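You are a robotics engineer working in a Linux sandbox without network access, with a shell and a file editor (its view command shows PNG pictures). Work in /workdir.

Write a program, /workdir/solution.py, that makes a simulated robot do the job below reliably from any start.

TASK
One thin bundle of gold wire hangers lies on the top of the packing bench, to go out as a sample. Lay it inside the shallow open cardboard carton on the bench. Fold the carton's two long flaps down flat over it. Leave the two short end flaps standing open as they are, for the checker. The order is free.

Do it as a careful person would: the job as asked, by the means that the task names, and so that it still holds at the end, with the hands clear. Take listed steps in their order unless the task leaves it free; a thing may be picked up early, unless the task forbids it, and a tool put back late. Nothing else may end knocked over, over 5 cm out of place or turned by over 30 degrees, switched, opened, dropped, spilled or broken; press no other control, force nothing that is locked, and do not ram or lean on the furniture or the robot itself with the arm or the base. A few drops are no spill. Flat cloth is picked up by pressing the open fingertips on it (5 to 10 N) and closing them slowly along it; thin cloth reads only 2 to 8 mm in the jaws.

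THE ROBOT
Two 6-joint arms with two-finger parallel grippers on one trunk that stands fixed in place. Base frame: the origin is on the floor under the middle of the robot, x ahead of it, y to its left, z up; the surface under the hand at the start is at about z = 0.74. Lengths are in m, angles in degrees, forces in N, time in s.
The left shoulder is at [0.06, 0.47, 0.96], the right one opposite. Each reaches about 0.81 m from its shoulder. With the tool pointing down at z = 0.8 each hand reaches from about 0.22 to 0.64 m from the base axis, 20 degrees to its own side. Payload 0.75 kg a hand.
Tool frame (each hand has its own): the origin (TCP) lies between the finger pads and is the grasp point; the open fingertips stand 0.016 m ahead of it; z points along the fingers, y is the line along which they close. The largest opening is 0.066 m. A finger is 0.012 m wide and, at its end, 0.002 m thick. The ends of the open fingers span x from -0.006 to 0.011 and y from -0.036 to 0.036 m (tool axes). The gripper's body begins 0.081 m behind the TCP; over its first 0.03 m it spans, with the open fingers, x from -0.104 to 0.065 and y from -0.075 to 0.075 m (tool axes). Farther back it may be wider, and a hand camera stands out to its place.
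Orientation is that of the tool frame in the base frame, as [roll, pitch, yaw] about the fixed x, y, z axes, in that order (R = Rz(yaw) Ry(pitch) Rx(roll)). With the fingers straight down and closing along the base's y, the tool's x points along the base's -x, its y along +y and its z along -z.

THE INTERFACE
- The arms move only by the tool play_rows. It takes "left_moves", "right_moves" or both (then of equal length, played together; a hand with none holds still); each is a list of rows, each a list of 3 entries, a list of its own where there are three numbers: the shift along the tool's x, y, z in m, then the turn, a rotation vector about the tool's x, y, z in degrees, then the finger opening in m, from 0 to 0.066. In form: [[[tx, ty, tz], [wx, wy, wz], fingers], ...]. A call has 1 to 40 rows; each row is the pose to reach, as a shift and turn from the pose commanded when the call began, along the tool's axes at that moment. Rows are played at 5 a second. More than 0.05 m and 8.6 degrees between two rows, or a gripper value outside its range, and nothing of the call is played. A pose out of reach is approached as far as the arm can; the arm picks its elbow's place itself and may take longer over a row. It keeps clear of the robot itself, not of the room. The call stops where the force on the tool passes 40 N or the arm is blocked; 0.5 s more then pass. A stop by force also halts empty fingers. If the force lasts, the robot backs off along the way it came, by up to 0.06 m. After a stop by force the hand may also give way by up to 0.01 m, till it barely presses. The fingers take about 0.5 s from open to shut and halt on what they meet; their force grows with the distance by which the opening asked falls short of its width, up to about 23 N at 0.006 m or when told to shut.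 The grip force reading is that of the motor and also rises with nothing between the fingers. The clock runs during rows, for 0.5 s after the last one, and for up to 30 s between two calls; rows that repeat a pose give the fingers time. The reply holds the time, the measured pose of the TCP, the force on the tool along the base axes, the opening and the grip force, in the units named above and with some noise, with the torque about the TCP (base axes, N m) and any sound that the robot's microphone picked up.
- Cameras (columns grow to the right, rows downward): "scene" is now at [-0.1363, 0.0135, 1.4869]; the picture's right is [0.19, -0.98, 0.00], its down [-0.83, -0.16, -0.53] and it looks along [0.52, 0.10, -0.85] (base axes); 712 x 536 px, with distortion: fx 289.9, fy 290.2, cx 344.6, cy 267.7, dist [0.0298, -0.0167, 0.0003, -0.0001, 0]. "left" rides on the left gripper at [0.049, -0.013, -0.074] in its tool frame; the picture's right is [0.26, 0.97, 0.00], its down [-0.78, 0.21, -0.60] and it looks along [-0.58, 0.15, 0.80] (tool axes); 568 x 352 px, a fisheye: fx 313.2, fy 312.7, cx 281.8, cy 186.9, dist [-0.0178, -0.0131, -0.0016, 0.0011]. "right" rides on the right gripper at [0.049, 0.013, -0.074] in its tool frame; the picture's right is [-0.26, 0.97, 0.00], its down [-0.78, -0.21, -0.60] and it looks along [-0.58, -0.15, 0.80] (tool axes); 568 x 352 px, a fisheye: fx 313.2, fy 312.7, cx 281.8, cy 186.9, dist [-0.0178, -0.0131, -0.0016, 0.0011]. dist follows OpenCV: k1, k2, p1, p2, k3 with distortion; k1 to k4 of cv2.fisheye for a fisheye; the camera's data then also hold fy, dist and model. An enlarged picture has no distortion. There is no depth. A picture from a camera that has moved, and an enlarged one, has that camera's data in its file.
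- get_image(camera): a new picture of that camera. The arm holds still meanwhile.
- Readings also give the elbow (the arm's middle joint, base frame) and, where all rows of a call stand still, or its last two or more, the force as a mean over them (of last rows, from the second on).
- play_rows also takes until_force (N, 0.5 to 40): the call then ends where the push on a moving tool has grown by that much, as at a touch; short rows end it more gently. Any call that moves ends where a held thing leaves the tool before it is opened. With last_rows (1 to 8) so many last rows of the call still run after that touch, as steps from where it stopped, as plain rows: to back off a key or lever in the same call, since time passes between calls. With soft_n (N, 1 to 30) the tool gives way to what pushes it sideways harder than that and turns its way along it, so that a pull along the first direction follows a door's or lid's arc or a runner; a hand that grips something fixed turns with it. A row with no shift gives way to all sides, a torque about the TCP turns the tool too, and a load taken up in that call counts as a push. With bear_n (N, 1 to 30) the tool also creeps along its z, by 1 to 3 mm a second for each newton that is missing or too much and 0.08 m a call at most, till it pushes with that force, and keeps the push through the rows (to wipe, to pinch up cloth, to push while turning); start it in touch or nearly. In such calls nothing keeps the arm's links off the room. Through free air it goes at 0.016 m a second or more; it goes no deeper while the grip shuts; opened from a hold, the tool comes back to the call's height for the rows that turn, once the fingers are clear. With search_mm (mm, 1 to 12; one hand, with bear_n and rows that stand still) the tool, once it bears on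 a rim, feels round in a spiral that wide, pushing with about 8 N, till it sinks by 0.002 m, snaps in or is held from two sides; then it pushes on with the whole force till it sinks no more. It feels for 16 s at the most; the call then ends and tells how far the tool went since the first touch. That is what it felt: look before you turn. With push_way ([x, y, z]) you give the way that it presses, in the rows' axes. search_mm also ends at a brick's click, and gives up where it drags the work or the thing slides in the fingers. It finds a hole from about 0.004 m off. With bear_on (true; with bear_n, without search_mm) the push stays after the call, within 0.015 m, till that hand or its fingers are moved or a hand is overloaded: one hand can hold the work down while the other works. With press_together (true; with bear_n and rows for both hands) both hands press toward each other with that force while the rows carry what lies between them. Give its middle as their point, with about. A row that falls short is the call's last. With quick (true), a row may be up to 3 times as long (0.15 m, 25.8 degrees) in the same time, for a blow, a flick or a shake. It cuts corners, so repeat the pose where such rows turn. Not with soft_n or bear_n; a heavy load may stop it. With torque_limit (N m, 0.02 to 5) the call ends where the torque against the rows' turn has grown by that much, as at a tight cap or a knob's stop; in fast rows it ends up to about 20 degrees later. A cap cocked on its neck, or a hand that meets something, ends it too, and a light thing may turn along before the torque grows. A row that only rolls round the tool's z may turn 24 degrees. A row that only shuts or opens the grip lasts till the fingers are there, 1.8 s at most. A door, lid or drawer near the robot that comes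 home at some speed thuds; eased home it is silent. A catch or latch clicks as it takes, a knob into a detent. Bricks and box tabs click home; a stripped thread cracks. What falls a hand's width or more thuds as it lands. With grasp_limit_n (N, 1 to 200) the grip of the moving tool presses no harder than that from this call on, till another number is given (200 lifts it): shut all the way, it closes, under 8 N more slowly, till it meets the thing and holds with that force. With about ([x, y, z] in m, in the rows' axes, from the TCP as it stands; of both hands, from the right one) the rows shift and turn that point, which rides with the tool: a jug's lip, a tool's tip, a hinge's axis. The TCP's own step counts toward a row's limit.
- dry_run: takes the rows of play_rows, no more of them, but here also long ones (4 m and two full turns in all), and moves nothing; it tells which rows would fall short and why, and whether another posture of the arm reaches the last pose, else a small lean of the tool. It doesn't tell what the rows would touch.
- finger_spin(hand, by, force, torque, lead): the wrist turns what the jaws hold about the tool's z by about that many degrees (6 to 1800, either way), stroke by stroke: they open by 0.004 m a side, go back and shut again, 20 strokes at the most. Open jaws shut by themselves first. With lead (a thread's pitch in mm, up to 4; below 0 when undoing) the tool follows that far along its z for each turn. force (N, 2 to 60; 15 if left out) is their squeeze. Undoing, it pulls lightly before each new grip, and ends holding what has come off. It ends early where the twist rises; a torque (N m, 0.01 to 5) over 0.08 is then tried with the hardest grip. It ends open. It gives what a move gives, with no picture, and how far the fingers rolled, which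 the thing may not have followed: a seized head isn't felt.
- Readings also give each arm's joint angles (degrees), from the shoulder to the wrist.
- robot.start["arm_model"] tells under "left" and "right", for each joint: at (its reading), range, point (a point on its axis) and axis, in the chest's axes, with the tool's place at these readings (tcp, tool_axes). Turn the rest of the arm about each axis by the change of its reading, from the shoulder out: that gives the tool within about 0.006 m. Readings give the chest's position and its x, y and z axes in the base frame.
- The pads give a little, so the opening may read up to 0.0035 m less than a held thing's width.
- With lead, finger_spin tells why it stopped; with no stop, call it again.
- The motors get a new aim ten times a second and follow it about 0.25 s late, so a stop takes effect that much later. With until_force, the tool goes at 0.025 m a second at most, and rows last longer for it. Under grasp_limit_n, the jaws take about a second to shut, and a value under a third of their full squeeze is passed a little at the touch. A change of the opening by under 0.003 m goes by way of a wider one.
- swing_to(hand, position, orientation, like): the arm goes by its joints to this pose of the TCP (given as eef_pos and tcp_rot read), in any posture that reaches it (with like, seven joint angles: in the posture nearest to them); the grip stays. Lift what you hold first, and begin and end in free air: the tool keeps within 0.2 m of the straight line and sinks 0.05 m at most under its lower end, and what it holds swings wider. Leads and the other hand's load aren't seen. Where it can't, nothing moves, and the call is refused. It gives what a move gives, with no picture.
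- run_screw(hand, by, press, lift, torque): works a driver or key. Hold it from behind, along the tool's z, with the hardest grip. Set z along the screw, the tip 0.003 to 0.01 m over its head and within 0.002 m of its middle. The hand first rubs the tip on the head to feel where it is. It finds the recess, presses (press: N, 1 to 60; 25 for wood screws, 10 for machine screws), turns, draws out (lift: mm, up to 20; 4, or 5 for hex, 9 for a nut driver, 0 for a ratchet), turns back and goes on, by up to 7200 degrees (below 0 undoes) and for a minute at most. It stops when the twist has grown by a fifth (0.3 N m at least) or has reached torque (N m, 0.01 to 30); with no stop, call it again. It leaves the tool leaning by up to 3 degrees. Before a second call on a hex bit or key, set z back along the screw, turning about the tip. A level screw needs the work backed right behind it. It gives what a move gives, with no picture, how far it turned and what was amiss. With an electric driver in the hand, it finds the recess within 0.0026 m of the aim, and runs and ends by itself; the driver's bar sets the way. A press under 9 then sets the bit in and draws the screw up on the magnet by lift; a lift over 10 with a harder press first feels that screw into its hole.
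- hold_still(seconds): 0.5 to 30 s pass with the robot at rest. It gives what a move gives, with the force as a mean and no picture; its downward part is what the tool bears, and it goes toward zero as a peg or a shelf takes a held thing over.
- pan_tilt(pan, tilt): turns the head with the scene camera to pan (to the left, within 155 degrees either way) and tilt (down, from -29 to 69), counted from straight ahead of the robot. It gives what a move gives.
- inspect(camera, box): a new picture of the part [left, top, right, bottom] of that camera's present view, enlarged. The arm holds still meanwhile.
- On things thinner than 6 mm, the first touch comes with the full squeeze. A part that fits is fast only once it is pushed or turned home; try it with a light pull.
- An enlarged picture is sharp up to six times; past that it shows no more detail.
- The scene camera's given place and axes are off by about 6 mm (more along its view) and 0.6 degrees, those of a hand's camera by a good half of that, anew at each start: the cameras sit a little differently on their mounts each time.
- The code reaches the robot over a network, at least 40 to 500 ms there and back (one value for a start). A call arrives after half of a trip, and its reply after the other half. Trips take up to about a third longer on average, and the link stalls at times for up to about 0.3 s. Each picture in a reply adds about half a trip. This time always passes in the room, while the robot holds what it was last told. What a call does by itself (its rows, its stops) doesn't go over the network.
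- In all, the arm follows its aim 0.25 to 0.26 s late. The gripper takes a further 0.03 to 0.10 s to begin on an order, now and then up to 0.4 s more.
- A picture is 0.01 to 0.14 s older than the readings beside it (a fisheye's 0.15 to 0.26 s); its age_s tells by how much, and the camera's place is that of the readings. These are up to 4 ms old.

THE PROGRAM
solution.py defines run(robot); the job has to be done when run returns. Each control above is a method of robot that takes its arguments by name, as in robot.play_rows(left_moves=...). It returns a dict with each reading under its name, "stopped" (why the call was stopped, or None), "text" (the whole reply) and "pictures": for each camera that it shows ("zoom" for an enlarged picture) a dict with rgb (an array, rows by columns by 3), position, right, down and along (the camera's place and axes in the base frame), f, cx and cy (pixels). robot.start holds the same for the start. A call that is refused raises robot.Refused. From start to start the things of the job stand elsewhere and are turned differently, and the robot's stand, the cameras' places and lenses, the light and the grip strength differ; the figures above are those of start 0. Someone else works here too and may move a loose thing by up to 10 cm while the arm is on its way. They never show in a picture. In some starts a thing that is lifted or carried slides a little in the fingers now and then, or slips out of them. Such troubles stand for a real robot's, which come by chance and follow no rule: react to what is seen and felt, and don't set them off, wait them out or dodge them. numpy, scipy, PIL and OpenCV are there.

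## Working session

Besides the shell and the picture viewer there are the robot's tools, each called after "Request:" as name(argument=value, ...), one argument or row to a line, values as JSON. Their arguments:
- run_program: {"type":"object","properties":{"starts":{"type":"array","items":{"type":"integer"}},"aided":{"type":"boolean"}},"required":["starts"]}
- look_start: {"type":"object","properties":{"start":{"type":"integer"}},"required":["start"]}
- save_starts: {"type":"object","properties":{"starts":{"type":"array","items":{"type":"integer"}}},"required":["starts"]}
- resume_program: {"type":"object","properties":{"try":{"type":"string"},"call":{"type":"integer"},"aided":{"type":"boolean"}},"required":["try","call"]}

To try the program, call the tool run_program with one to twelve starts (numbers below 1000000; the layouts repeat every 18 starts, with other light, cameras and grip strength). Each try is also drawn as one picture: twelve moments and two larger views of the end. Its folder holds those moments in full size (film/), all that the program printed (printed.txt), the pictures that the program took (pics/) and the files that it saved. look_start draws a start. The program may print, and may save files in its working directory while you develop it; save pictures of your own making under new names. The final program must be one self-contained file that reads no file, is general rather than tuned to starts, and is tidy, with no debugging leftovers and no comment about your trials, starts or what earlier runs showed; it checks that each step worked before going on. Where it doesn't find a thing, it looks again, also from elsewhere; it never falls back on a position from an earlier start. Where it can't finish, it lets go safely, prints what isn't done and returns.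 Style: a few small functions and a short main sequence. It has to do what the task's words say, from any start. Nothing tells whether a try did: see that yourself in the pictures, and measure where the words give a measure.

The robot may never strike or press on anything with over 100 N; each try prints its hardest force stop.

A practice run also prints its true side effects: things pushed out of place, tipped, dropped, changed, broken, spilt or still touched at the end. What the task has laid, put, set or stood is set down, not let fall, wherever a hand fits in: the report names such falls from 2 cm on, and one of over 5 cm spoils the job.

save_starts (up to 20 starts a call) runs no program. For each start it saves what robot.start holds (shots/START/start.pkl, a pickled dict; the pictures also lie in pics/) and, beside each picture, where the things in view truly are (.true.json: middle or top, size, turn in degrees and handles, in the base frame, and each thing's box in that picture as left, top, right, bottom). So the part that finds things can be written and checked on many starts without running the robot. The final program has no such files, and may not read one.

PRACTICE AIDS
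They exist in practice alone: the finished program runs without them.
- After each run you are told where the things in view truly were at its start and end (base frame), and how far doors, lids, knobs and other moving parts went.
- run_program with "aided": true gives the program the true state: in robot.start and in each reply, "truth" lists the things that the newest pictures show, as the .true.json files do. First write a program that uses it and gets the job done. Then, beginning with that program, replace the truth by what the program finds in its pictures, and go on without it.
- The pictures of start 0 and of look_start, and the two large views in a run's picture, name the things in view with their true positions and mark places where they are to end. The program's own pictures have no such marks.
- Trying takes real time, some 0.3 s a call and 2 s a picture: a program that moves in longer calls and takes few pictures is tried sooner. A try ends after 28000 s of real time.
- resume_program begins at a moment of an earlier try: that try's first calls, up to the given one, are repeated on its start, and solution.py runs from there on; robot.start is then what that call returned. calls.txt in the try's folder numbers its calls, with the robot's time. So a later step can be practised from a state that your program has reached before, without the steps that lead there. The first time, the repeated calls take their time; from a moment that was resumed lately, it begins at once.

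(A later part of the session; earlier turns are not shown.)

View /workdir/pics/ends.png

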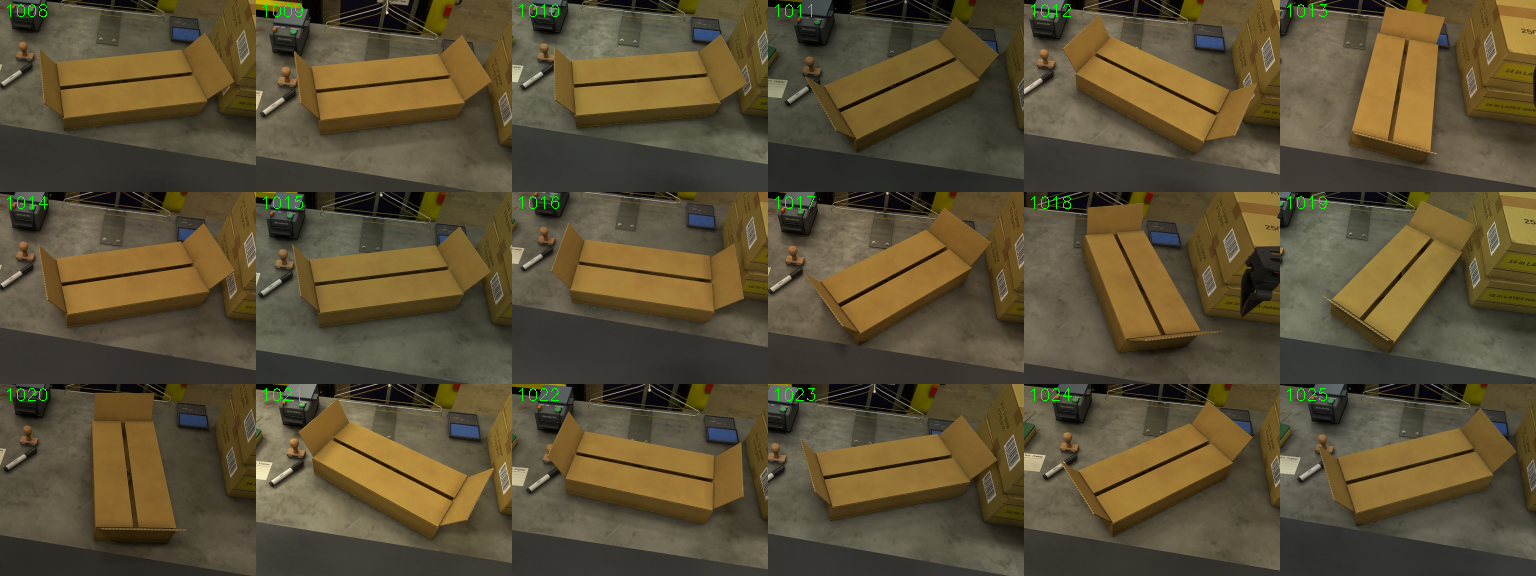

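Request:
run_program(
  starts=[20417,73190,158842,264531,391007,455268,580913,642774,717355,803126,899641,976502],
)

```text
start 20417: the program ran to its end; ended at 272 s after 104 calls; force stops 0; side effects: none; picture: runs/033_start20417/film.png
truly, at the start (base frame, m): thin hanger bundle middle [0.428, 0.503, 0.754], turned -90.0 degrees; sample carton top [0.46, -0.132, 0.748], turned 173.0 degrees; sample carton back flap middle [0.447, -0.243, 0.864], turned to -10.0 degrees (shut 90.0, open 0.0); sample carton front flap middle [0.473, -0.014, 0.862], turned to -20.0 degrees (shut 90.0, open 0.0); sample carton right flap middle [0.227, -0.106, 0.853], turned to -30.0 degrees (shut 90.0, open 0.0); old returns label middle [0.5, -0.46, 1.011], turned -86.0 degrees; sample carton middle [0.46, -0.132, 0.777], turned 173.0 degrees; sample carton left flap middle [0.693, -0.159, 0.853], turned to -30.0 degrees (shut 90.0, open 0.0); sealed cardboard box middle [0.598, -0.522, 0.942], turned -92.0 degrees; marker pen middle [0.46, 0.305, 0.749], turned -35.0 degrees; rubber stamp middle [0.55, 0.3, 0.779], turned -90.0 degrees; sealed cardboard box middle [0.595, -0.525, 0.807], turned -89.0 degrees
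truly, at the end (base frame, m): thin hanger bundle middle [0.471, -0.138, 0.761], turned 174.0 degrees; sample carton back flap middle [0.454, -0.196, 0.817], turned to 90.0 degrees (shut 90.0, open 0.0); sample carton front flap middle [0.466, -0.085, 0.817], turned to 89.7 degrees (shut 90.0, open 0.0); old returns label middle [0.5, -0.46, 1.011], turned -86.0 degrees; sample carton right flap middle [0.227, -0.117, 0.853], turned to -30.0 degrees (shut 90.0, open 0.0); lot card middle [0.465, 0.435, 0.74], turned -87.0 degrees; marker pen middle [0.46, 0.305, 0.749], turned -35.0 degrees; sponge middle [0.58, 0.485, 0.756]; rubber stamp middle [0.55, 0.3, 0.779], turned -90.0 degrees
truly, parts that move: sample carton back flap turns from 90 (shut) to 0 (open) degrees: -10 at the start, -10 to 90.2 on the way, 90 at the end; sample carton front flap turns from 90 (shut) to 0 (open) degrees: -20 at the start, -20 to 90 on the way, 89.7 at the end; sample carton right flap turns from 90 (shut) to 0 (open) degrees: -30 at the start, -30 to -30 on the way, -30 at the end; sample carton left flap turns from 90 (shut) to 0 (open) degrees: -30 at the start, -30 to -30 on the way, -30 at the end; printer power switch slides from 0 (shut) to 16 (open) mm: 0 at the start, 0 to 0 on the way, 0 at the end; print key slides from 0 (shut) to 3 (open) mm: -0 at the start, -0 to -0 on the way, -0 at the end
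Done: the bundle lies in the carton under the two folded long flaps.

start 73190: the program ran to its end; ended at 289 s after 114 calls; force stops 0; side effects: none; picture: runs/033_start73190/film.png
truly, at the start (base frame, m): thin hanger bundle middle [0.378, 0.503, 0.754], turned -90.0 degrees; sample carton top [0.404, -0.043, 0.748], turned 106.0 degrees; sample carton back flap middle [0.297, -0.074, 0.864], turned to -10.0 degrees (shut 90.0, open 0.0); sample carton front flap middle [0.519, -0.01, 0.862], turned to -20.0 degrees (shut 90.0, open 0.0); sample carton right flap middle [0.339, 0.182, 0.853], turned to -30.0 degrees (shut 90.0, open 0.0); sample carton left flap middle [0.469, -0.268, 0.853], turned to -30.0 degrees (shut 90.0, open 0.0); sample carton middle [0.404, -0.043, 0.777], turned 106.0 degrees; marker pen middle [0.41, 0.305, 0.749], turned -35.0 degrees; rubber stamp middle [0.5, 0.3, 0.779], turned -90.0 degrees; lot card middle [0.415, 0.435, 0.74], turned -87.0 degrees; print key middle [0.659, 0.312, 0.832], slid to -0.0 (shut 0.0, open 0.003); old returns label middle [0.45, -0.46, 1.011], turned -86.0 degrees; printer power switch middle [0.658, 0.377, 0.834], slid to 0.0 (shut 0.0, open 0.016); sponge middle [0.53, 0.485, 0.756]; label printer middle [0.7, 0.34, 0.784], turned -90.0 degrees; printer lid middle [0.739, 0.338, 0.833], turned to -0.0 degrees (shut 0.0, open 105.0)
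truly, at the end (base frame, m): thin hanger bundle middle [0.403, -0.038, 0.761], turned -74.0 degrees; sample carton back flap middle [0.347, -0.058, 0.817], turned to 90.0 degrees (shut 90.0, open 0.0); sample carton front flap middle [0.454, -0.029, 0.817], turned to 89.7 degrees (shut 90.0, open 0.0); old returns label middle [0.45, -0.46, 1.011], turned -86.0 degrees; sample carton right flap middle [0.338, 0.182, 0.853], turned to -30.1 degrees (shut 90.0, open 0.0); lot card middle [0.414, 0.434, 0.74], turned -87.0 degrees; sample carton left flap middle [0.463, -0.269, 0.853], turned to -30.1 degrees (shut 90.0, open 0.0); marker pen middle [0.41, 0.305, 0.749], turned -35.0 degrees; sponge middle [0.53, 0.485, 0.756]; rubber stamp middle [0.5, 0.3, 0.779], turned -90.0 degrees; sealed cardboard box middle [0.548, -0.522, 0.942], turned -92.0 degrees; printer power switch middle [0.658, 0.377, 0.834], slid to 0.0 (shut 0.0, open 0.016)
truly, parts that move: sample carton back flap turns from 90 (shut) to 0 (open) degrees: -10 at the start, -10 to 90.2 on the way, 90 at the end; sample carton front flap turns from 90 (shut) to 0 (open) degrees: -20 at the start, -20 to 90.2 on the way, 89.7 at the end; sample carton right flap turns from 90 (shut) to 0 (open) degrees: -30 at the start, -30.1 to -30 on the way, -30.1 at the end; sample carton left flap turns from 90 (shut) to 0 (open) degrees: -30 at the start, -30.1 to -30 on the way, -30.1 at the end; print key slides from 0 (shut) to 3 (open) mm: -0 at the start, -0 to -0 on the way, -0 at the end; printer power switch slides from 0 (shut) to 16 (open) mm: 0 at the start, 0 to 0 on the way, 0 at the end; printer lid turns from 0 (shut) to 105 (open) degrees: -0 at the start, -0 to -0 on the way, -0 at the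 end; label drawer slides from 0 (shut) to 340 (open) mm: 0 at the start, 0 to 0 on the way, 0 at the end
Done: the bundle lies in the carton under the two folded long flaps.

start 158842: the program ran to its end; ended at 274 s after 115 calls; force stops 0; side effects: none; picture: runs/033_start158842/film.png
truly, at the start (base frame, m): thin hanger bundle middle [0.478, 0.403, 0.754], turned -90.0 degrees; sample carton top [0.526, -0.219, 0.748], turned 17.0 degrees; sample carton back flap middle [0.493, -0.113, 0.864], turned to -10.0 degrees (shut 90.0, open 0.0); sample carton front flap middle [0.562, -0.333, 0.862], turned to -20.0 degrees (shut 90.0, open 0.0); sample carton left flap middle [0.302, -0.289, 0.853], turned to -30.0 degrees (shut 90.0, open 0.0); sample carton middle [0.526, -0.219, 0.777], turned 17.0 degrees; marker pen middle [0.51, 0.205, 0.749], turned -35.0 degrees
truly, at the end (base frame, m): thin hanger bundle middle [0.535, -0.231, 0.761], turned -162.0 degrees; sample carton back flap middle [0.513, -0.181, 0.817], turned to 90.0 degrees (shut 90.0, open 0.0); sample carton front flap middle [0.547, -0.287, 0.817], turned to 89.7 degrees (shut 90.0, open 0.0); sample carton left flap middle [0.306, -0.304, 0.853], turned to -30.1 degrees (shut 90.0, open 0.0); lot card middle [0.515, 0.335, 0.74], turned -87.0 degrees; old returns label middle [0.55, -0.56, 1.011], turned -86.0 degrees
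truly, parts that move: sample carton back flap turns from 90 (shut) to 0 (open) degrees: -10 at the start, -10 to 90.3 on the way, 90 at the end; sample carton front flap turns from 90 (shut) to 0 (open) degrees: -20 at the start, -20 to 90.2 on the way, 89.7 at the end; sample carton left flap turns from 90 (shut) to 0 (open) degrees: -30 at the start, -30.1 to -30 on the way, -30.1 at the end; printer power switch slides from 0 (shut) to 16 (open) mm: 0 at the start, 0 to 0 on the way, 0 at the end; label drawer slides from 0 (shut) to 340 (open) mm: 0 at the start, 0 to 0 on the way, 0 at the end; print key slides from 0 (shut) to 3 (open) mm: -0 at the start, -0 to -0 on the way, -0 at the end; tool drawer slides from 0 (shut) to 340 (open) mm: 0 at the start, 0 to 0 on the way, 0 at the end; sample carton right flap turns from 90 (shut) to 0 (open) degrees: -30 at the start, -30.1 to -30 on the way, -30.1 at the end
Done: the bundle lies in the carton under the two folded long flaps.

start 264531: the program ran to its end; ended at 277 s after 113 calls; force stops 0; side effects: none; picture: runs/033_start264531/film.png
truly, at the start (base frame, m): thin hanger bundle middle [0.378, 0.503, 0.754], turned -90.0 degrees; sample carton top [0.436, -0.009, 0.748], turned -52.0 degrees; sample carton back flap middle [0.524, 0.059, 0.864], turned to -10.0 degrees (shut 90.0, open 0.0); sample carton front flap middle [0.342, -0.082, 0.862], turned to -20.0 degrees (shut 90.0, open 0.0); sample carton left flap middle [0.293, 0.177, 0.853], turned to -30.0 degrees (shut 90.0, open 0.0); sample carton middle [0.436, -0.009, 0.777], turned -52.0 degrees; sample carton right flap middle [0.579, -0.195, 0.853], turned to -30.0 degrees (shut 90.0, open 0.0);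 marker pen middle [0.41, 0.305, 0.749], turned -35.0 degrees; rubber stamp middle [0.5, 0.3, 0.779], turned -90.0 degrees; old returns label middle [0.45, -0.46, 1.011], turned -86.0 degrees; lot card middle [0.415, 0.435, 0.74], turned -87.0 degrees; wire hanger middle [0.725, 0.015, 0.887], turned -90.0 degrees; print key middle [0.659, 0.312, 0.832], slid to -0.0 (shut 0.0, open 0.003)
truly, at the end (base frame, m): thin hanger bundle middle [0.439, -0.004, 0.761], turned -53.0 degrees; sample carton back flap middle [0.485, 0.03, 0.817], turned to 89.7 degrees (shut 90.0, open 0.0); sample carton front flap middle [0.397, -0.038, 0.817], turned to 90.0 degrees (shut 90.0, open 0.0); old returns label middle [0.45, -0.46, 1.011], turned -86.0 degrees; sample carton left flap middle [0.298, 0.182, 0.853], turned to -31.2 degrees (shut 90.0, open 0.0); lot card middle [0.415, 0.435, 0.74], turned -87.0 degrees; marker pen middle [0.41, 0.305, 0.749], turned -35.0 degrees; sponge middle [0.53, 0.485, 0.756]; rubber stamp middle [0.5, 0.3, 0.779], turned -90.0 degrees; sealed cardboard box middle [0.548, -0.522, 0.942], turned -92.0 degrees; printer power switch middle [0.658, 0.377, 0.834], slid to 0.0 (shut 0.0, open 0.016)
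truly, parts that move: sample carton back flap turns from 90 (shut) to 0 (open) degrees: -10 at the start, -10 to 90.1 on the way, 89.7 at the end; sample carton front flap turns from 90 (shut) to 0 (open) degrees: -20 at the start, -21.3 to 90.3 on the way, 90 at the end; sample carton left flap turns from 90 (shut) to 0 (open) degrees: -30 at the start, -31.3 to -30 on the way, -31.2 at the end; sample carton right flap turns from 90 (shut) to 0 (open) degrees: -30 at the start, -30.1 to -30 on the way, -30.1 at the end; print key slides from 0 (shut) to 3 (open) mm: -0 at the start, -0 to -0 on the way, -0 at the end; printer power switch slides from 0 (shut) to 16 (open) mm: 0 at the start, 0 to 0 on the way, 0 at the end; label drawer slides from 0 (shut) to 340 (open) mm: 0 at the start, 0 to 0 on the way, 0 at the end; printer lid turns from 0 (shut) to 105 (open) degrees: -0 at the start, -0 to -0 on the way, -0 at the end
Done: the bundle lies in the carton under the two folded long flaps.

start 391007: the program ran to its end; ended at 258 s after 109 calls; force stops 0; side effects: none; picture: runs/033_start391007/film.png
truly, at the start (base frame, m): thin hanger bundle middle [0.428, 0.503, 0.754], turned -90.0 degrees; sample carton top [0.459, -0.129, 0.748], turned 150.0 degrees; sample carton back flap middle [0.403, -0.225, 0.864], turned to -10.0 degrees (shut 90.0, open 0.0); sample carton front flap middle [0.519, -0.026, 0.862], turned to -20.0 degrees (shut 90.0, open 0.0); sample carton right flap middle [0.257, -0.011, 0.853], turned to -30.0 degrees (shut 90.0, open 0.0); sample carton middle [0.459, -0.129, 0.777], turned 150.0 degrees; old returns label middle [0.5, -0.46, 1.011], turned -86.0 degrees; marker pen middle [0.46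, 0.305, 0.749], turned -35.0 degrees; rubber stamp middle [0.55, 0.3, 0.779], turned -90.0 degrees; sample carton left flap middle [0.661, -0.248, 0.853], turned to -30.0 degrees (shut 90.0, open 0.0)
truly, at the end (base frame, m): thin hanger bundle middle [0.462, -0.137, 0.761], turned 150.0 degrees; sample carton back flap middle [0.426, -0.184, 0.817], turned to 90.0 degrees (shut 90.0, open 0.0); sample carton front flap middle [0.482, -0.088, 0.817], turned to 89.7 degrees (shut 90.0, open 0.0); old returns label middle [0.5, -0.46, 1.011], turned -86.0 degrees; lot card middle [0.464, 0.434, 0.74], turned -87.0 degrees; marker pen middle [0.46, 0.305, 0.749], turned -35.0 degrees; sample carton right flap middle [0.251, -0.017, 0.853], turned to -30.0 degrees (shut 90.0, open 0.0); rubber stamp middle [0.55, 0.3, 0.779], turned -90.0 degrees; sponge middle [0.58, 0.485, 0.756]
truly, parts that move: sample carton back flap turns from 90 (shut) to 0 (open) degrees: -10 at the start, -10 to 90.2 on the way, 90 at the end; sample carton front flap turns from 90 (shut) to 0 (open) degrees: -20 at the start, -20 to 90 on the way, 89.7 at the end; sample carton right flap turns from 90 (shut) to 0 (open) degrees: -30 at the start, -30 to -30 on the way, -30 at the end; sample carton left flap turns from 90 (shut) to 0 (open) degrees: -30 at the start, -30 to -30 on the way, -30 at the end; printer power switch slides from 0 (shut) to 16 (open) mm: 0 at the start, 0 to 0 on the way, 0 at the end; print key slides from 0 (shut) to 3 (open) mm: -0 at the start, -0 to -0 on the way, -0 at the end; label drawer slides from 0 (shut) to 340 (open) mm: 0 at the start, 0 to 0 on the way, 0 at the end
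Done: the bundle lies in the carton under the two folded long flaps.

start 455268: the program ran to its end; ended at 365 s after 148 calls; force stops 0; side effects: none; picture: runs/033_start455268/film.png
truly, at the start (base frame, m): thin hanger bundle middle [0.478, 0.503, 0.754], turned -90.0 degrees; sample carton top [0.472, -0.033, 0.748], turned 9.0 degrees; sample carton back flap middle [0.455, 0.077, 0.864], turned to -10.0 degrees (shut 90.0, open 0.0); sample carton front flap middle [0.491, -0.151, 0.862], turned to -20.0 degrees (shut 90.0, open 0.0); sample carton left flap middle [0.241, -0.07, 0.853], turned to -30.0 degrees (shut 90.0, open 0.0); sample carton middle [0.472, -0.033, 0.777], turned 9.0 degrees; spares drawer middle [0.381, -0.24, 0.621], slid to 0.0 (shut 0.0, open 0.34); old returns label middle [0.55, -0.46, 1.011], turned -86.0 degrees; sample carton right flap middle [0.703, 0.004, 0.853], turned to -30.0 degrees (shut 90.0, open 0.0)
truly, at the end (base frame, m): thin hanger bundle middle [0.49, -0.037, 0.761], turned -171.0 degrees; sample carton back flap middle [0.47, 0.014, 0.817], turned to 90.0 degrees (shut 90.0, open 0.0); sample carton front flap middle [0.487, -0.096, 0.817], turned to 89.7 degrees (shut 90.0, open 0.0); sample carton left flap middle [0.247, -0.075, 0.853], turned to -30.2 degrees (shut 90.0, open 0.0); old returns label middle [0.55, -0.46, 1.011], turned -86.0 degrees; lot card middle [0.515, 0.435, 0.74], turned -87.0 degrees; marker pen middle [0.51, 0.305, 0.749], turned -35.0 degrees
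truly, parts that move: sample carton back flap turns from 90 (shut) to 0 (open) degrees: -10 at the start, -10 to 90.3 on the way, 90 at the end; sample carton front flap turns from 90 (shut) to 0 (open) degrees: -20 at the start, -20 to 90.2 on the way, 89.7 at the end; sample carton left flap turns from 90 (shut) to 0 (open) degrees: -30 at the start, -30.2 to -30 on the way, -30.2 at the end; spares drawer slides from 0 (shut) to 340 (open) mm: 0 at the start, 0 to 0 on the way, 0 at the end; sample carton right flap turns from 90 (shut) to 0 (open) degrees: -30 at the start, -30.2 to -30 on the way, -30.2 at the end; printer power switch slides from 0 (shut) to 16 (open) mm: 0 at the start, 0 to 0 on the way, 0 at the end; print key slides from 0 (shut) to 3 (open) mm: -0 at the start, -0 to -0 on the way, -0 at the end; label drawer slides from 0 (shut) to 340 (open) mm: 0 at the start, 0 to 0 on the way, 0 at the end
Setback: the bundle slipped out of the left hand
Done: the bundle lies in the carton under the two folded long flaps.

start 580913: the program ran to its end; ended at 260 s after 110 calls; force stops 0; side effects: none; picture: runs/033_start580913/film.png
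truly, at the start (base frame, m): thin hanger bundle middle [0.378, 0.503, 0.754], turned -90.0 degrees; sample carton top [0.425, -0.009, 0.748], turned -61.0 degrees; sample carton back flap middle [0.522, 0.045, 0.864], turned to -10.0 degrees (shut 90.0, open 0.0); sample carton front flap middle [0.321, -0.067, 0.862], turned to -20.0 degrees (shut 90.0, open 0.0); sample carton left flap middle [0.312, 0.196, 0.853], turned to -30.0 degrees (shut 90.0, open 0.0); sample carton right flap middle [0.538, -0.214, 0.853], turned to -30.0 degrees (shut 90.0, open 0.0); sample carton middle [0.425, -0.009, 0.777], turned -61.0 degrees; marker pen middle [0.41, 0.305, 0.749], turned -35.0 degrees; rubber stamp middle [0.5, 0.3, 0.779], turned -90.0 degrees; wire hanger middle [0.725, 0.015, 0.887], turned -90.0 degrees
truly, at the end (base frame, m): thin hanger bundle middle [0.432, -0.002, 0.761], turned -62.0 degrees; sample carton back flap middle [0.483, 0.022, 0.817], turned to 89.7 degrees (shut 90.0, open 0.0); sample carton front flap middle [0.386, -0.031, 0.817], turned to 90.0 degrees (shut 90.0, open 0.0); old returns label middle [0.45, -0.46, 1.011], turned -86.0 degrees; sample carton left flap middle [0.323, 0.201, 0.853], turned to -30.1 degrees (shut 90.0, open 0.0); lot card middle [0.415, 0.435, 0.74], turned -87.0 degrees; marker pen middle [0.41, 0.305, 0.749], turned -35.0 degrees; sponge middle [0.53, 0.485, 0.756]; rubber stamp middle [0.5, 0.3, 0.779], turned -90.0 degrees; sealed cardboard box middle [0.548, -0.522, 0.942], turned -92.0 degrees; printer power switch middle [0.658, 0.377, 0.834], slid to 0.0 (shut 0.0, open 0.016)
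truly, parts that move: sample carton back flap turns from 90 (shut) to 0 (open) degrees: -10 at the start, -10 to 90.1 on the way, 89.7 at the end; sample carton front flap turns from 90 (shut) to 0 (open) degrees: -20 at the start, -20 to 90.2 on the way, 90 at the end; sample carton left flap turns from 90 (shut) to 0 (open) degrees: -30 at the start, -30.1 to -30 on the way, -30.1 at the end; sample carton right flap turns from 90 (shut) to 0 (open) degrees: -30 at the start, -30.1 to -30 on the way, -30.1 at the end; printer power switch slides from 0 (shut) to 16 (open) mm: 0 at the start, 0 to 0 on the way, 0 at the end; print key slides from 0 (shut) to 3 (open) mm: -0 at the start, -0 to -0 on the way, -0 at the end; label drawer slides from 0 (shut) to 340 (open) mm: 0 at the start, 0 to 0 on the way, 0 at the end; printer lid turns from 0 (shut) to 105 (open) degrees: -0 at the start, -0 to -0 on the way, -0 at the end
Done: the bundle lies in the carton under the two folded long flaps.

start 642774: the program ran to its end; ended at 336 s after 140 calls; force stops 0; side effects: none; picture: runs/033_start642774/film.png
truly, at the start (base frame, m): thin hanger bundle middle [0.478, 0.503, 0.754], turned -90.0 degrees; sample carton top [0.472, -0.033, 0.748], turned 9.0 degrees; sample carton back flap middle [0.455, 0.077, 0.864], turned to -10.0 degrees (shut 90.0, open 0.0); sample carton front flap middle [0.491, -0.151, 0.862], turned to -20.0 degrees (shut 90.0, open 0.0); sample carton left flap middle [0.241, -0.07, 0.853], turned to -30.0 degrees (shut 90.0, open 0.0); sample carton middle [0.472, -0.033, 0.777], turned 9.0 degrees; old returns label middle [0.55, -0.46, 1.011], turned -86.0 degrees; marker pen middle [0.51, 0.305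, 0.749], turned -35.0 degrees; spares drawer middle [0.381, -0.24, 0.621], slid to 0.0 (shut 0.0, open 0.34)
truly, at the end (base frame, m): thin hanger bundle middle [0.484, -0.041, 0.761], turned -171.0 degrees; sample carton back flap middle [0.468, 0.01, 0.817], turned to 90.0 degrees (shut 90.0, open 0.0); sample carton front flap middle [0.485, -0.1, 0.817], turned to 89.7 degrees (shut 90.0, open 0.0); sample carton left flap middle [0.245, -0.08, 0.853], turned to -30.1 degrees (shut 90.0, open 0.0); old returns label middle [0.55, -0.46, 1.011], turned -86.0 degrees; lot card middle [0.515, 0.435, 0.74], turned -87.0 degrees; marker pen middle [0.51, 0.305, 0.749], turned -35.0 degrees
truly, parts that move: sample carton back flap turns from 90 (shut) to 0 (open) degrees: -10 at the start, -10 to 90.2 on the way, 90 at the end; sample carton front flap turns from 90 (shut) to 0 (open) degrees: -20 at the start, -20 to 90.3 on the way, 89.7 at the end; sample carton left flap turns from 90 (shut) to 0 (open) degrees: -30 at the start, -30.1 to -30 on the way, -30.1 at the end; spares drawer slides from 0 (shut) to 340 (open) mm: 0 at the start, 0 to 0 on the way, 0 at the end; printer power switch slides from 0 (shut) to 16 (open) mm: 0 at the start, 0 to 0 on the way, 0 at the end; print key slides from 0 (shut) to 3 (open) mm: -0 at the start, -0 to -0 on the way, -0 at the end; label drawer slides from 0 (shut) to 340 (open) mm: 0 at the start, 0 to 0 on the way, 0 at the end; tool drawer slides from 0 (shut) to 340 (open) mm: 0 at the start, 0 to 0 on the way, 0 at the end
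Setback: the bundle slipped out of the left hand
Done: the bundle lies in the carton under the two folded long flaps.

start 717355: the program ran to its end; ended at 269 s after 109 calls; force stops 0; side effects: none; picture: runs/033_start717355/film.png
truly, at the start (base frame, m): thin hanger bundle middle [0.378, 0.453, 0.754], turned -90.0 degrees; sample carton top [0.492, -0.063, 0.748], turned -71.0 degrees; sample carton back flap middle [0.597, -0.028, 0.864], turned to -10.0 degrees (shut 90.0, open 0.0); sample carton front flap middle [0.379, -0.101, 0.862], turned to -20.0 degrees (shut 90.0, open 0.0); sample carton left flap middle [0.417, 0.159, 0.853], turned to -30.0 degrees (shut 90.0, open 0.0); marker pen middle [0.41, 0.255, 0.749], turned -35.0 degrees; rubber stamp middle [0.5, 0.25, 0.779], turned -90.0 degrees; sample carton middle [0.492, -0.063, 0.777], turned -71.0 degrees; lot card middle [0.415, 0.385, 0.74], turned -87.0 degrees; print key middle [0.659, 0.262, 0.832], slid to -0.0 (shut 0.0, open 0.003); sample carton right flap middle [0.567, -0.285, 0.853], turned to -30.0 degrees (shut 90.0, open 0.0); printer power switch middle [0.658, 0.327, 0.834], slid to 0.0 (shut 0.0, open 0.016); sponge middle [0.53, 0.435, 0.756]; label printer middle [0.7, 0.29, 0.784], turned -90.0 degrees; printer lid middle [0.739, 0.288, 0.833], turned to -0.0 degrees (shut 0.0, open 105.0); old returns label middle [0.45, -0.51, 1.011], turned -86.0 degrees
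truly, at the end (base frame, m): thin hanger bundle middle [0.485, -0.055, 0.761], turned -70.0 degrees; sample carton back flap middle [0.536, -0.046, 0.817], turned to 89.7 degrees (shut 90.0, open 0.0); sample carton front flap middle [0.431, -0.083, 0.817], turned to 90.0 degrees (shut 90.0, open 0.0); old returns label middle [0.45, -0.51, 1.011], turned -86.0 degrees; lot card middle [0.414, 0.384, 0.74], turned -87.0 degrees; sample carton left flap middle [0.407, 0.157, 0.853], turned to -30.0 degrees (shut 90.0, open 0.0); sponge middle [0.53, 0.435, 0.756]; marker pen middle [0.41, 0.255, 0.749], turned -35.0 degrees; rubber stamp middle [0.5, 0.25, 0.779], turned -90.0 degrees
truly, parts that move: sample carton back flap turns from 90 (shut) to 0 (open) degrees: -10 at the start, -10 to 90 on the way, 89.7 at the end; sample carton front flap turns from 90 (shut) to 0 (open) degrees: -20 at the start, -20 to 90.1 on the way, 90 at the end; sample carton left flap turns from 90 (shut) to 0 (open) degrees: -30 at the start, -30 to -30 on the way, -30 at the end; print key slides from 0 (shut) to 3 (open) mm: -0 at the start, -0 to -0 on the way, -0 at the end; sample carton right flap turns from 90 (shut) to 0 (open) degrees: -30 at the start, -30 to -30 on the way, -30 at the end; printer power switch slides from 0 (shut) to 16 (open) mm: 0 at the start, 0 to 0 on the way, 0 at the end; printer lid turns from 0 (shut) to 105 (open) degrees: -0 at the start, -0 to -0 on the way, -0 at the end; label drawer slides from 0 (shut) to 340 (open) mm: 0 at the start, 0 to 0 on the way, 0 at the end
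Done: the bundle lies in the carton under the two folded long flaps.

start 803126: the program ran to its end; ended at 263 s after 111 calls; force stops 0; side effects: none; picture: runs/033_start803126/film.png
truly, at the start (base frame, m): thin hanger bundle middle [0.378, 0.503, 0.754], turned -90.0 degrees; sample carton top [0.404, -0.043, 0.748], turned 106.0 degrees; sample carton back flap middle [0.297, -0.074, 0.864], turned to -10.0 degrees (shut 90.0, open 0.0); sample carton front flap middle [0.519, -0.01, 0.862], turned to -20.0 degrees (shut 90.0, open 0.0); sample carton right flap middle [0.339, 0.182, 0.853], turned to -30.0 degrees (shut 90.0, open 0.0); marker pen middle [0.41, 0.305, 0.749], turned -35.0 degrees; sample carton middle [0.404, -0.043, 0.777], turned 106.0 degrees; rubber stamp middle [0.5, 0.3, 0.779], turned -90.0 degrees; sample carton left flap middle [0.469, -0.268, 0.853], turned to -30.0 degrees (shut 90.0, open 0.0); lot card middle [0.415, 0.435, 0.74], turned -87.0 degrees; old returns label middle [0.45, -0.46, 1.011], turned -86.0 degrees; print key middle [0.659, 0.312, 0.832], slid to -0.0 (shut 0.0, open 0.003); printer power switch middle [0.658, 0.377, 0.834], slid to 0.0 (shut 0.0, open 0.016); wire hanger middle [0.725, 0.015, 0.887], turned -90.0 degrees
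truly, at the end (base frame, m): thin hanger bundle middle [0.402, -0.036, 0.761], turned -75.0 degrees; sample carton back flap middle [0.346, -0.056, 0.817], turned to 90.0 degrees (shut 90.0, open 0.0); sample carton front flap middle [0.453, -0.028, 0.817], turned to 89.8 degrees (shut 90.0, open 0.0); old returns label middle [0.45, -0.46, 1.011], turned -86.0 degrees; sample carton right flap middle [0.339, 0.184, 0.853], turned to -30.1 degrees (shut 90.0, open 0.0); lot card middle [0.415, 0.435, 0.74], turned -87.0 degrees; sample carton left flap middle [0.46, -0.268, 0.853], turned to -30.1 degrees (shut 90.0, open 0.0); marker pen middle [0.41, 0.305, 0.749], turned -35.0 degrees; sponge middle [0.53, 0.485, 0.756]; rubber stamp middle [0.5, 0.3, 0.779], turned -90.0 degrees; sealed cardboard box middle [0.548, -0.522, 0.942], turned -92.0 degrees; printer power switch middle [0.658, 0.377, 0.834], slid to 0.0 (shut 0.0, open 0.016)
truly, parts that move: sample carton back flap turns from 90 (shut) to 0 (open) degrees: -10 at the start, -11.5 to 90.2 on the way, 90 at the end; sample carton front flap turns from 90 (shut) to 0 (open) degrees: -20 at the start, -20 to 90.2 on the way, 89.8 at the end; sample carton right flap turns from 90 (shut) to 0 (open) degrees: -30 at the start, -30.1 to -30 on the way, -30.1 at the end; sample carton left flap turns from 90 (shut) to 0 (open) degrees: -30 at the start, -30.1 to -30 on the way, -30.1 at the end; print key slides from 0 (shut) to 3 (open) mm: -0 at the start, -0 to -0 on the way, -0 at the end; printer power switch slides from 0 (shut) to 16 (open) mm: 0 at the start, 0 to 0 on the way, 0 at the end; label drawer slides from 0 (shut) to 340 (open) mm: 0 at the start, 0 to 0 on the way, 0 at the end; printer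 lid turns from 0 (shut) to 105 (open) degrees: -0 at the start, -0 to -0 on the way, -0 at the end
Done: the bundle lies in the carton under the two folded long flaps.

start 899641: the program ran to its end; ended at 263 s after 110 calls; force stops 0; side effects: none; picture: runs/033_start899641/film.png
truly, at the start (base frame, m): thin hanger bundle middle [0.378, 0.453, 0.754], turned -90.0 degrees; sample carton top [0.492, -0.063, 0.748], turned -71.0 degrees; sample carton back flap middle [0.597, -0.028, 0.864], turned to -10.0 degrees (shut 90.0, open 0.0); sample carton front flap middle [0.379, -0.101, 0.862], turned to -20.0 degrees (shut 90.0, open 0.0); sample carton left flap middle [0.417, 0.159, 0.853], turned to -30.0 degrees (shut 90.0, open 0.0); sample carton middle [0.492, -0.063, 0.777], turned -71.0 degrees; sample carton right flap middle [0.567, -0.285, 0.853], turned to -30.0 degrees (shut 90.0, open 0.0); marker pen middle [0.41, 0.255, 0.749], turned -35.0 degrees; rubber stamp middle [0.5, 0.25, 0.779], turned -90.0 degrees; old returns label middle [0.45, -0.51, 1.011], turned -86.0 degrees; wire hanger middle [0.725, -0.035, 0.887], turned -90.0 degrees
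truly, at the end (base frame, m): thin hanger bundle middle [0.484, -0.058, 0.761], turned -72.0 degrees; sample carton back flap middle [0.534, -0.046, 0.817], turned to 89.7 degrees (shut 90.0, open 0.0); sample carton front flap middle [0.428, -0.08, 0.817], turned to 90.0 degrees (shut 90.0, open 0.0); old returns label middle [0.45, -0.51, 1.011], turned -86.0 degrees; lot card middle [0.412, 0.384, 0.74], turned -87.0 degrees; sample carton left flap middle [0.408, 0.159, 0.853], turned to -30.0 degrees (shut 90.0, open 0.0); sponge middle [0.53, 0.435, 0.756]; marker pen middle [0.41, 0.255, 0.749], turned -35.0 degrees; rubber stamp middle [0.5, 0.25, 0.779], turned -90.0 degrees; sample carton right flap middle [0.555, -0.285, 0.853], turned to -30.0 degrees (shut 90.0, open 0.0); printer power switch middle [0.658, 0.327, 0.834], slid to 0.0 (shut 0.0, open 0.016)
truly, parts that move: sample carton back flap turns from 90 (shut) to 0 (open) degrees: -10 at the start, -10 to 90.2 on the way, 89.7 at the end; sample carton front flap turns from 90 (shut) to 0 (open) degrees: -20 at the start, -20.3 to 90.1 on the way, 90 at the end; sample carton left flap turns from 90 (shut) to 0 (open) degrees: -30 at the start, -30 to -30 on the way, -30 at the end; sample carton right flap turns from 90 (shut) to 0 (open) degrees: -30 at the start, -30 to -30 on the way, -30 at the end; printer power switch slides from 0 (shut) to 16 (open) mm: 0 at the start, 0 to 0 on the way, 0 at the end; print key slides from 0 (shut) to 3 (open) mm: -0 at the start, -0 to -0 on the way, -0 at the end; label drawer slides from 0 (shut) to 340 (open) mm: 0 at the start, 0 to 0 on the way, 0 at the end; printer lid turns from 0 (shut) to 105 (open) degrees: -0 at the start, -0 to -0 on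 the way, -0 at the end
Done: the bundle lies in the carton under the two folded long flaps.

start 976502: the program ran to its end; ended at 275 s after 120 calls; force stops 0; side effects: none; picture: runs/033_start976502/film.png
truly, at the start (base frame, m): thin hanger bundle middle [0.378, 0.503, 0.754], turned -90.0 degrees; sample carton top [0.404, -0.043, 0.748], turned 106.0 degrees; sample carton back flap middle [0.297, -0.074, 0.864], turned to -10.0 degrees (shut 90.0, open 0.0); sample carton front flap middle [0.519, -0.01, 0.862], turned to -20.0 degrees (shut 90.0, open 0.0); sample carton right flap middle [0.339, 0.182, 0.853], turned to -30.0 degrees (shut 90.0, open 0.0); sample carton left flap middle [0.469, -0.268, 0.853], turned to -30.0 degrees (shut 90.0, open 0.0); sample carton middle [0.404, -0.043, 0.777], turned 106.0 degrees; old returns label middle [0.45, -0.46, 1.011], turned -86.0 degrees; marker pen middle [0.41, 0.305, 0.749], turned -35.0 degrees; rubber stamp middle [0.5, 0.3, 0.779], turned -90.0 degrees
truly, at the end (base frame, m): thin hanger bundle middle [0.395, -0.039, 0.761], turned -75.0 degrees; sample carton back flap middle [0.338, -0.058, 0.817], turned to 90.0 degrees (shut 90.0, open 0.0); sample carton front flap middle [0.446, -0.031, 0.817], turned to 89.6 degrees (shut 90.0, open 0.0); old returns label middle [0.45, -0.46, 1.011], turned -86.0 degrees; sample carton right flap middle [0.334, 0.182, 0.853], turned to -30.0 degrees (shut 90.0, open 0.0); lot card middle [0.413, 0.434, 0.74], turned -87.0 degrees; sample carton left flap middle [0.451, -0.271, 0.853], turned to -30.0 degrees (shut 90.0, open 0.0); marker pen middle [0.41, 0.305, 0.749], turned -35.0 degrees; sponge middle [0.53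, 0.485, 0.756]; rubber stamp middle [0.5, 0.3, 0.779], turned -90.0 degrees; sealed cardboard box middle [0.548, -0.522, 0.942], turned -92.0 degrees; printer power switch middle [0.658, 0.377, 0.834], slid to 0.0 (shut 0.0, open 0.016)
truly, parts that move: sample carton back flap turns from 90 (shut) to 0 (open) degrees: -10 at the start, -27.1 to 90.1 on the way, 90 at the end; sample carton front flap turns from 90 (shut) to 0 (open) degrees: -20 at the start, -20 to 90.1 on the way, 89.6 at the end; sample carton right flap turns from 90 (shut) to 0 (open) degrees: -30 at the start, -30 to -29.9 on the way, -30 at the end; sample carton left flap turns from 90 (shut) to 0 (open) degrees: -30 at the start, -30 to -29.9 on the way, -30 at the end; printer power switch slides from 0 (shut) to 16 (open) mm: 0 at the start, 0 to 0 on the way, 0 at the end; print key slides from 0 (shut) to 3 (open) mm: -0 at the start, -0 to -0 on the way, -0 at the end; label drawer slides from 0 (shut) to 340 (open) mm: 0 at the start, 0 to 0 on the way, 0 at the end; printer lid turns from 0 (shut) to 105 (open) degrees: -0 at the start, -0 to -0 on the way, -0 at the end
Done: the bundle lies in the carton under the two folded long flaps.
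```

```bash
cd /workdir && cmp solution.py runs/033_start976502/solution.py && cmp solution.py runs/029_start1008/solution.py && echo "same file" && grep -nE "open\(|truth|pickle|imwrite|import " solution.py; for r in 033_start455268 033_start642774; do echo $r; sed -n 10,38p runs/$r/calls.txt | awk '{printf "%s:%s ",$1,substr($4,1,4)}'; echo; done; python3 - <<'E'
import cv2,glob,numpy as np
ims=[]
for d in sorted(glob.glob('/workdir/runs/033_*')):
    im=cv2.resize(cv2.imread(sorted(glob.glob(d+'/pics/*_zoom.png'))[-1]),(256,192),interpolation=cv2.INTER_AREA)
    cv2.putText(im,d.split('start')[-1],(4,16),0,0.55,(0,255,0),1);ims.append(im)
cv2.imwrite('pics/ends.png',np.vstack([np.hstack(ims[k:k+6]) for k in range(0,12,6)]))
E
```

```text
same file
11:import contextlib
12:import itertools
14:import cv2
15:import numpy as np
16:from numpy.linalg import inv, norm
17:from scipy.spatial.transform import Rotation
033_start455268
10:play 11:play 12:hold 13:get_ 14:play 15:hold 16:get_ 17:play 18:hold 19:get_ 20:play 21:play 22:play 23:play 24:play 25:play 26:play 27:play 28:play 29:play 30:play 31:hold 32:hold 33:play 34:play 35:play 36:play 37:pan_ 38:get_ 
033_start642774
10:play 11:play 12:hold 13:get_ 14:play 15:hold 16:get_ 17:play 18:hold 19:get_ 20:play 21:play 22:play 23:play 24:play 25:play 26:play 27:play 28:play 29:hold 30:hold 31:play 32:play 33:play 34:play 35:pan_ 36:get_ 37:insp 38:insp 
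```

View /workdir/pics/ends.png

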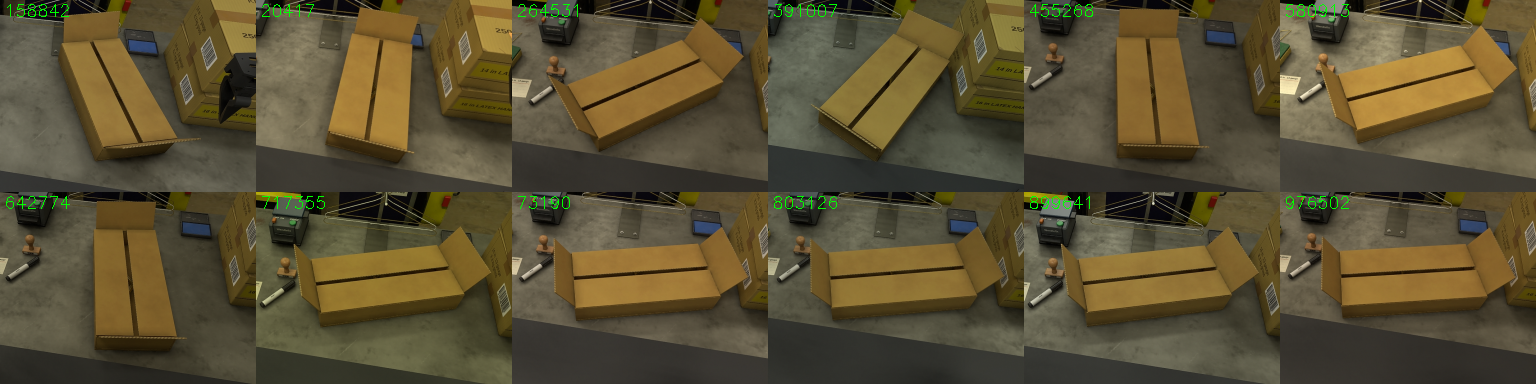

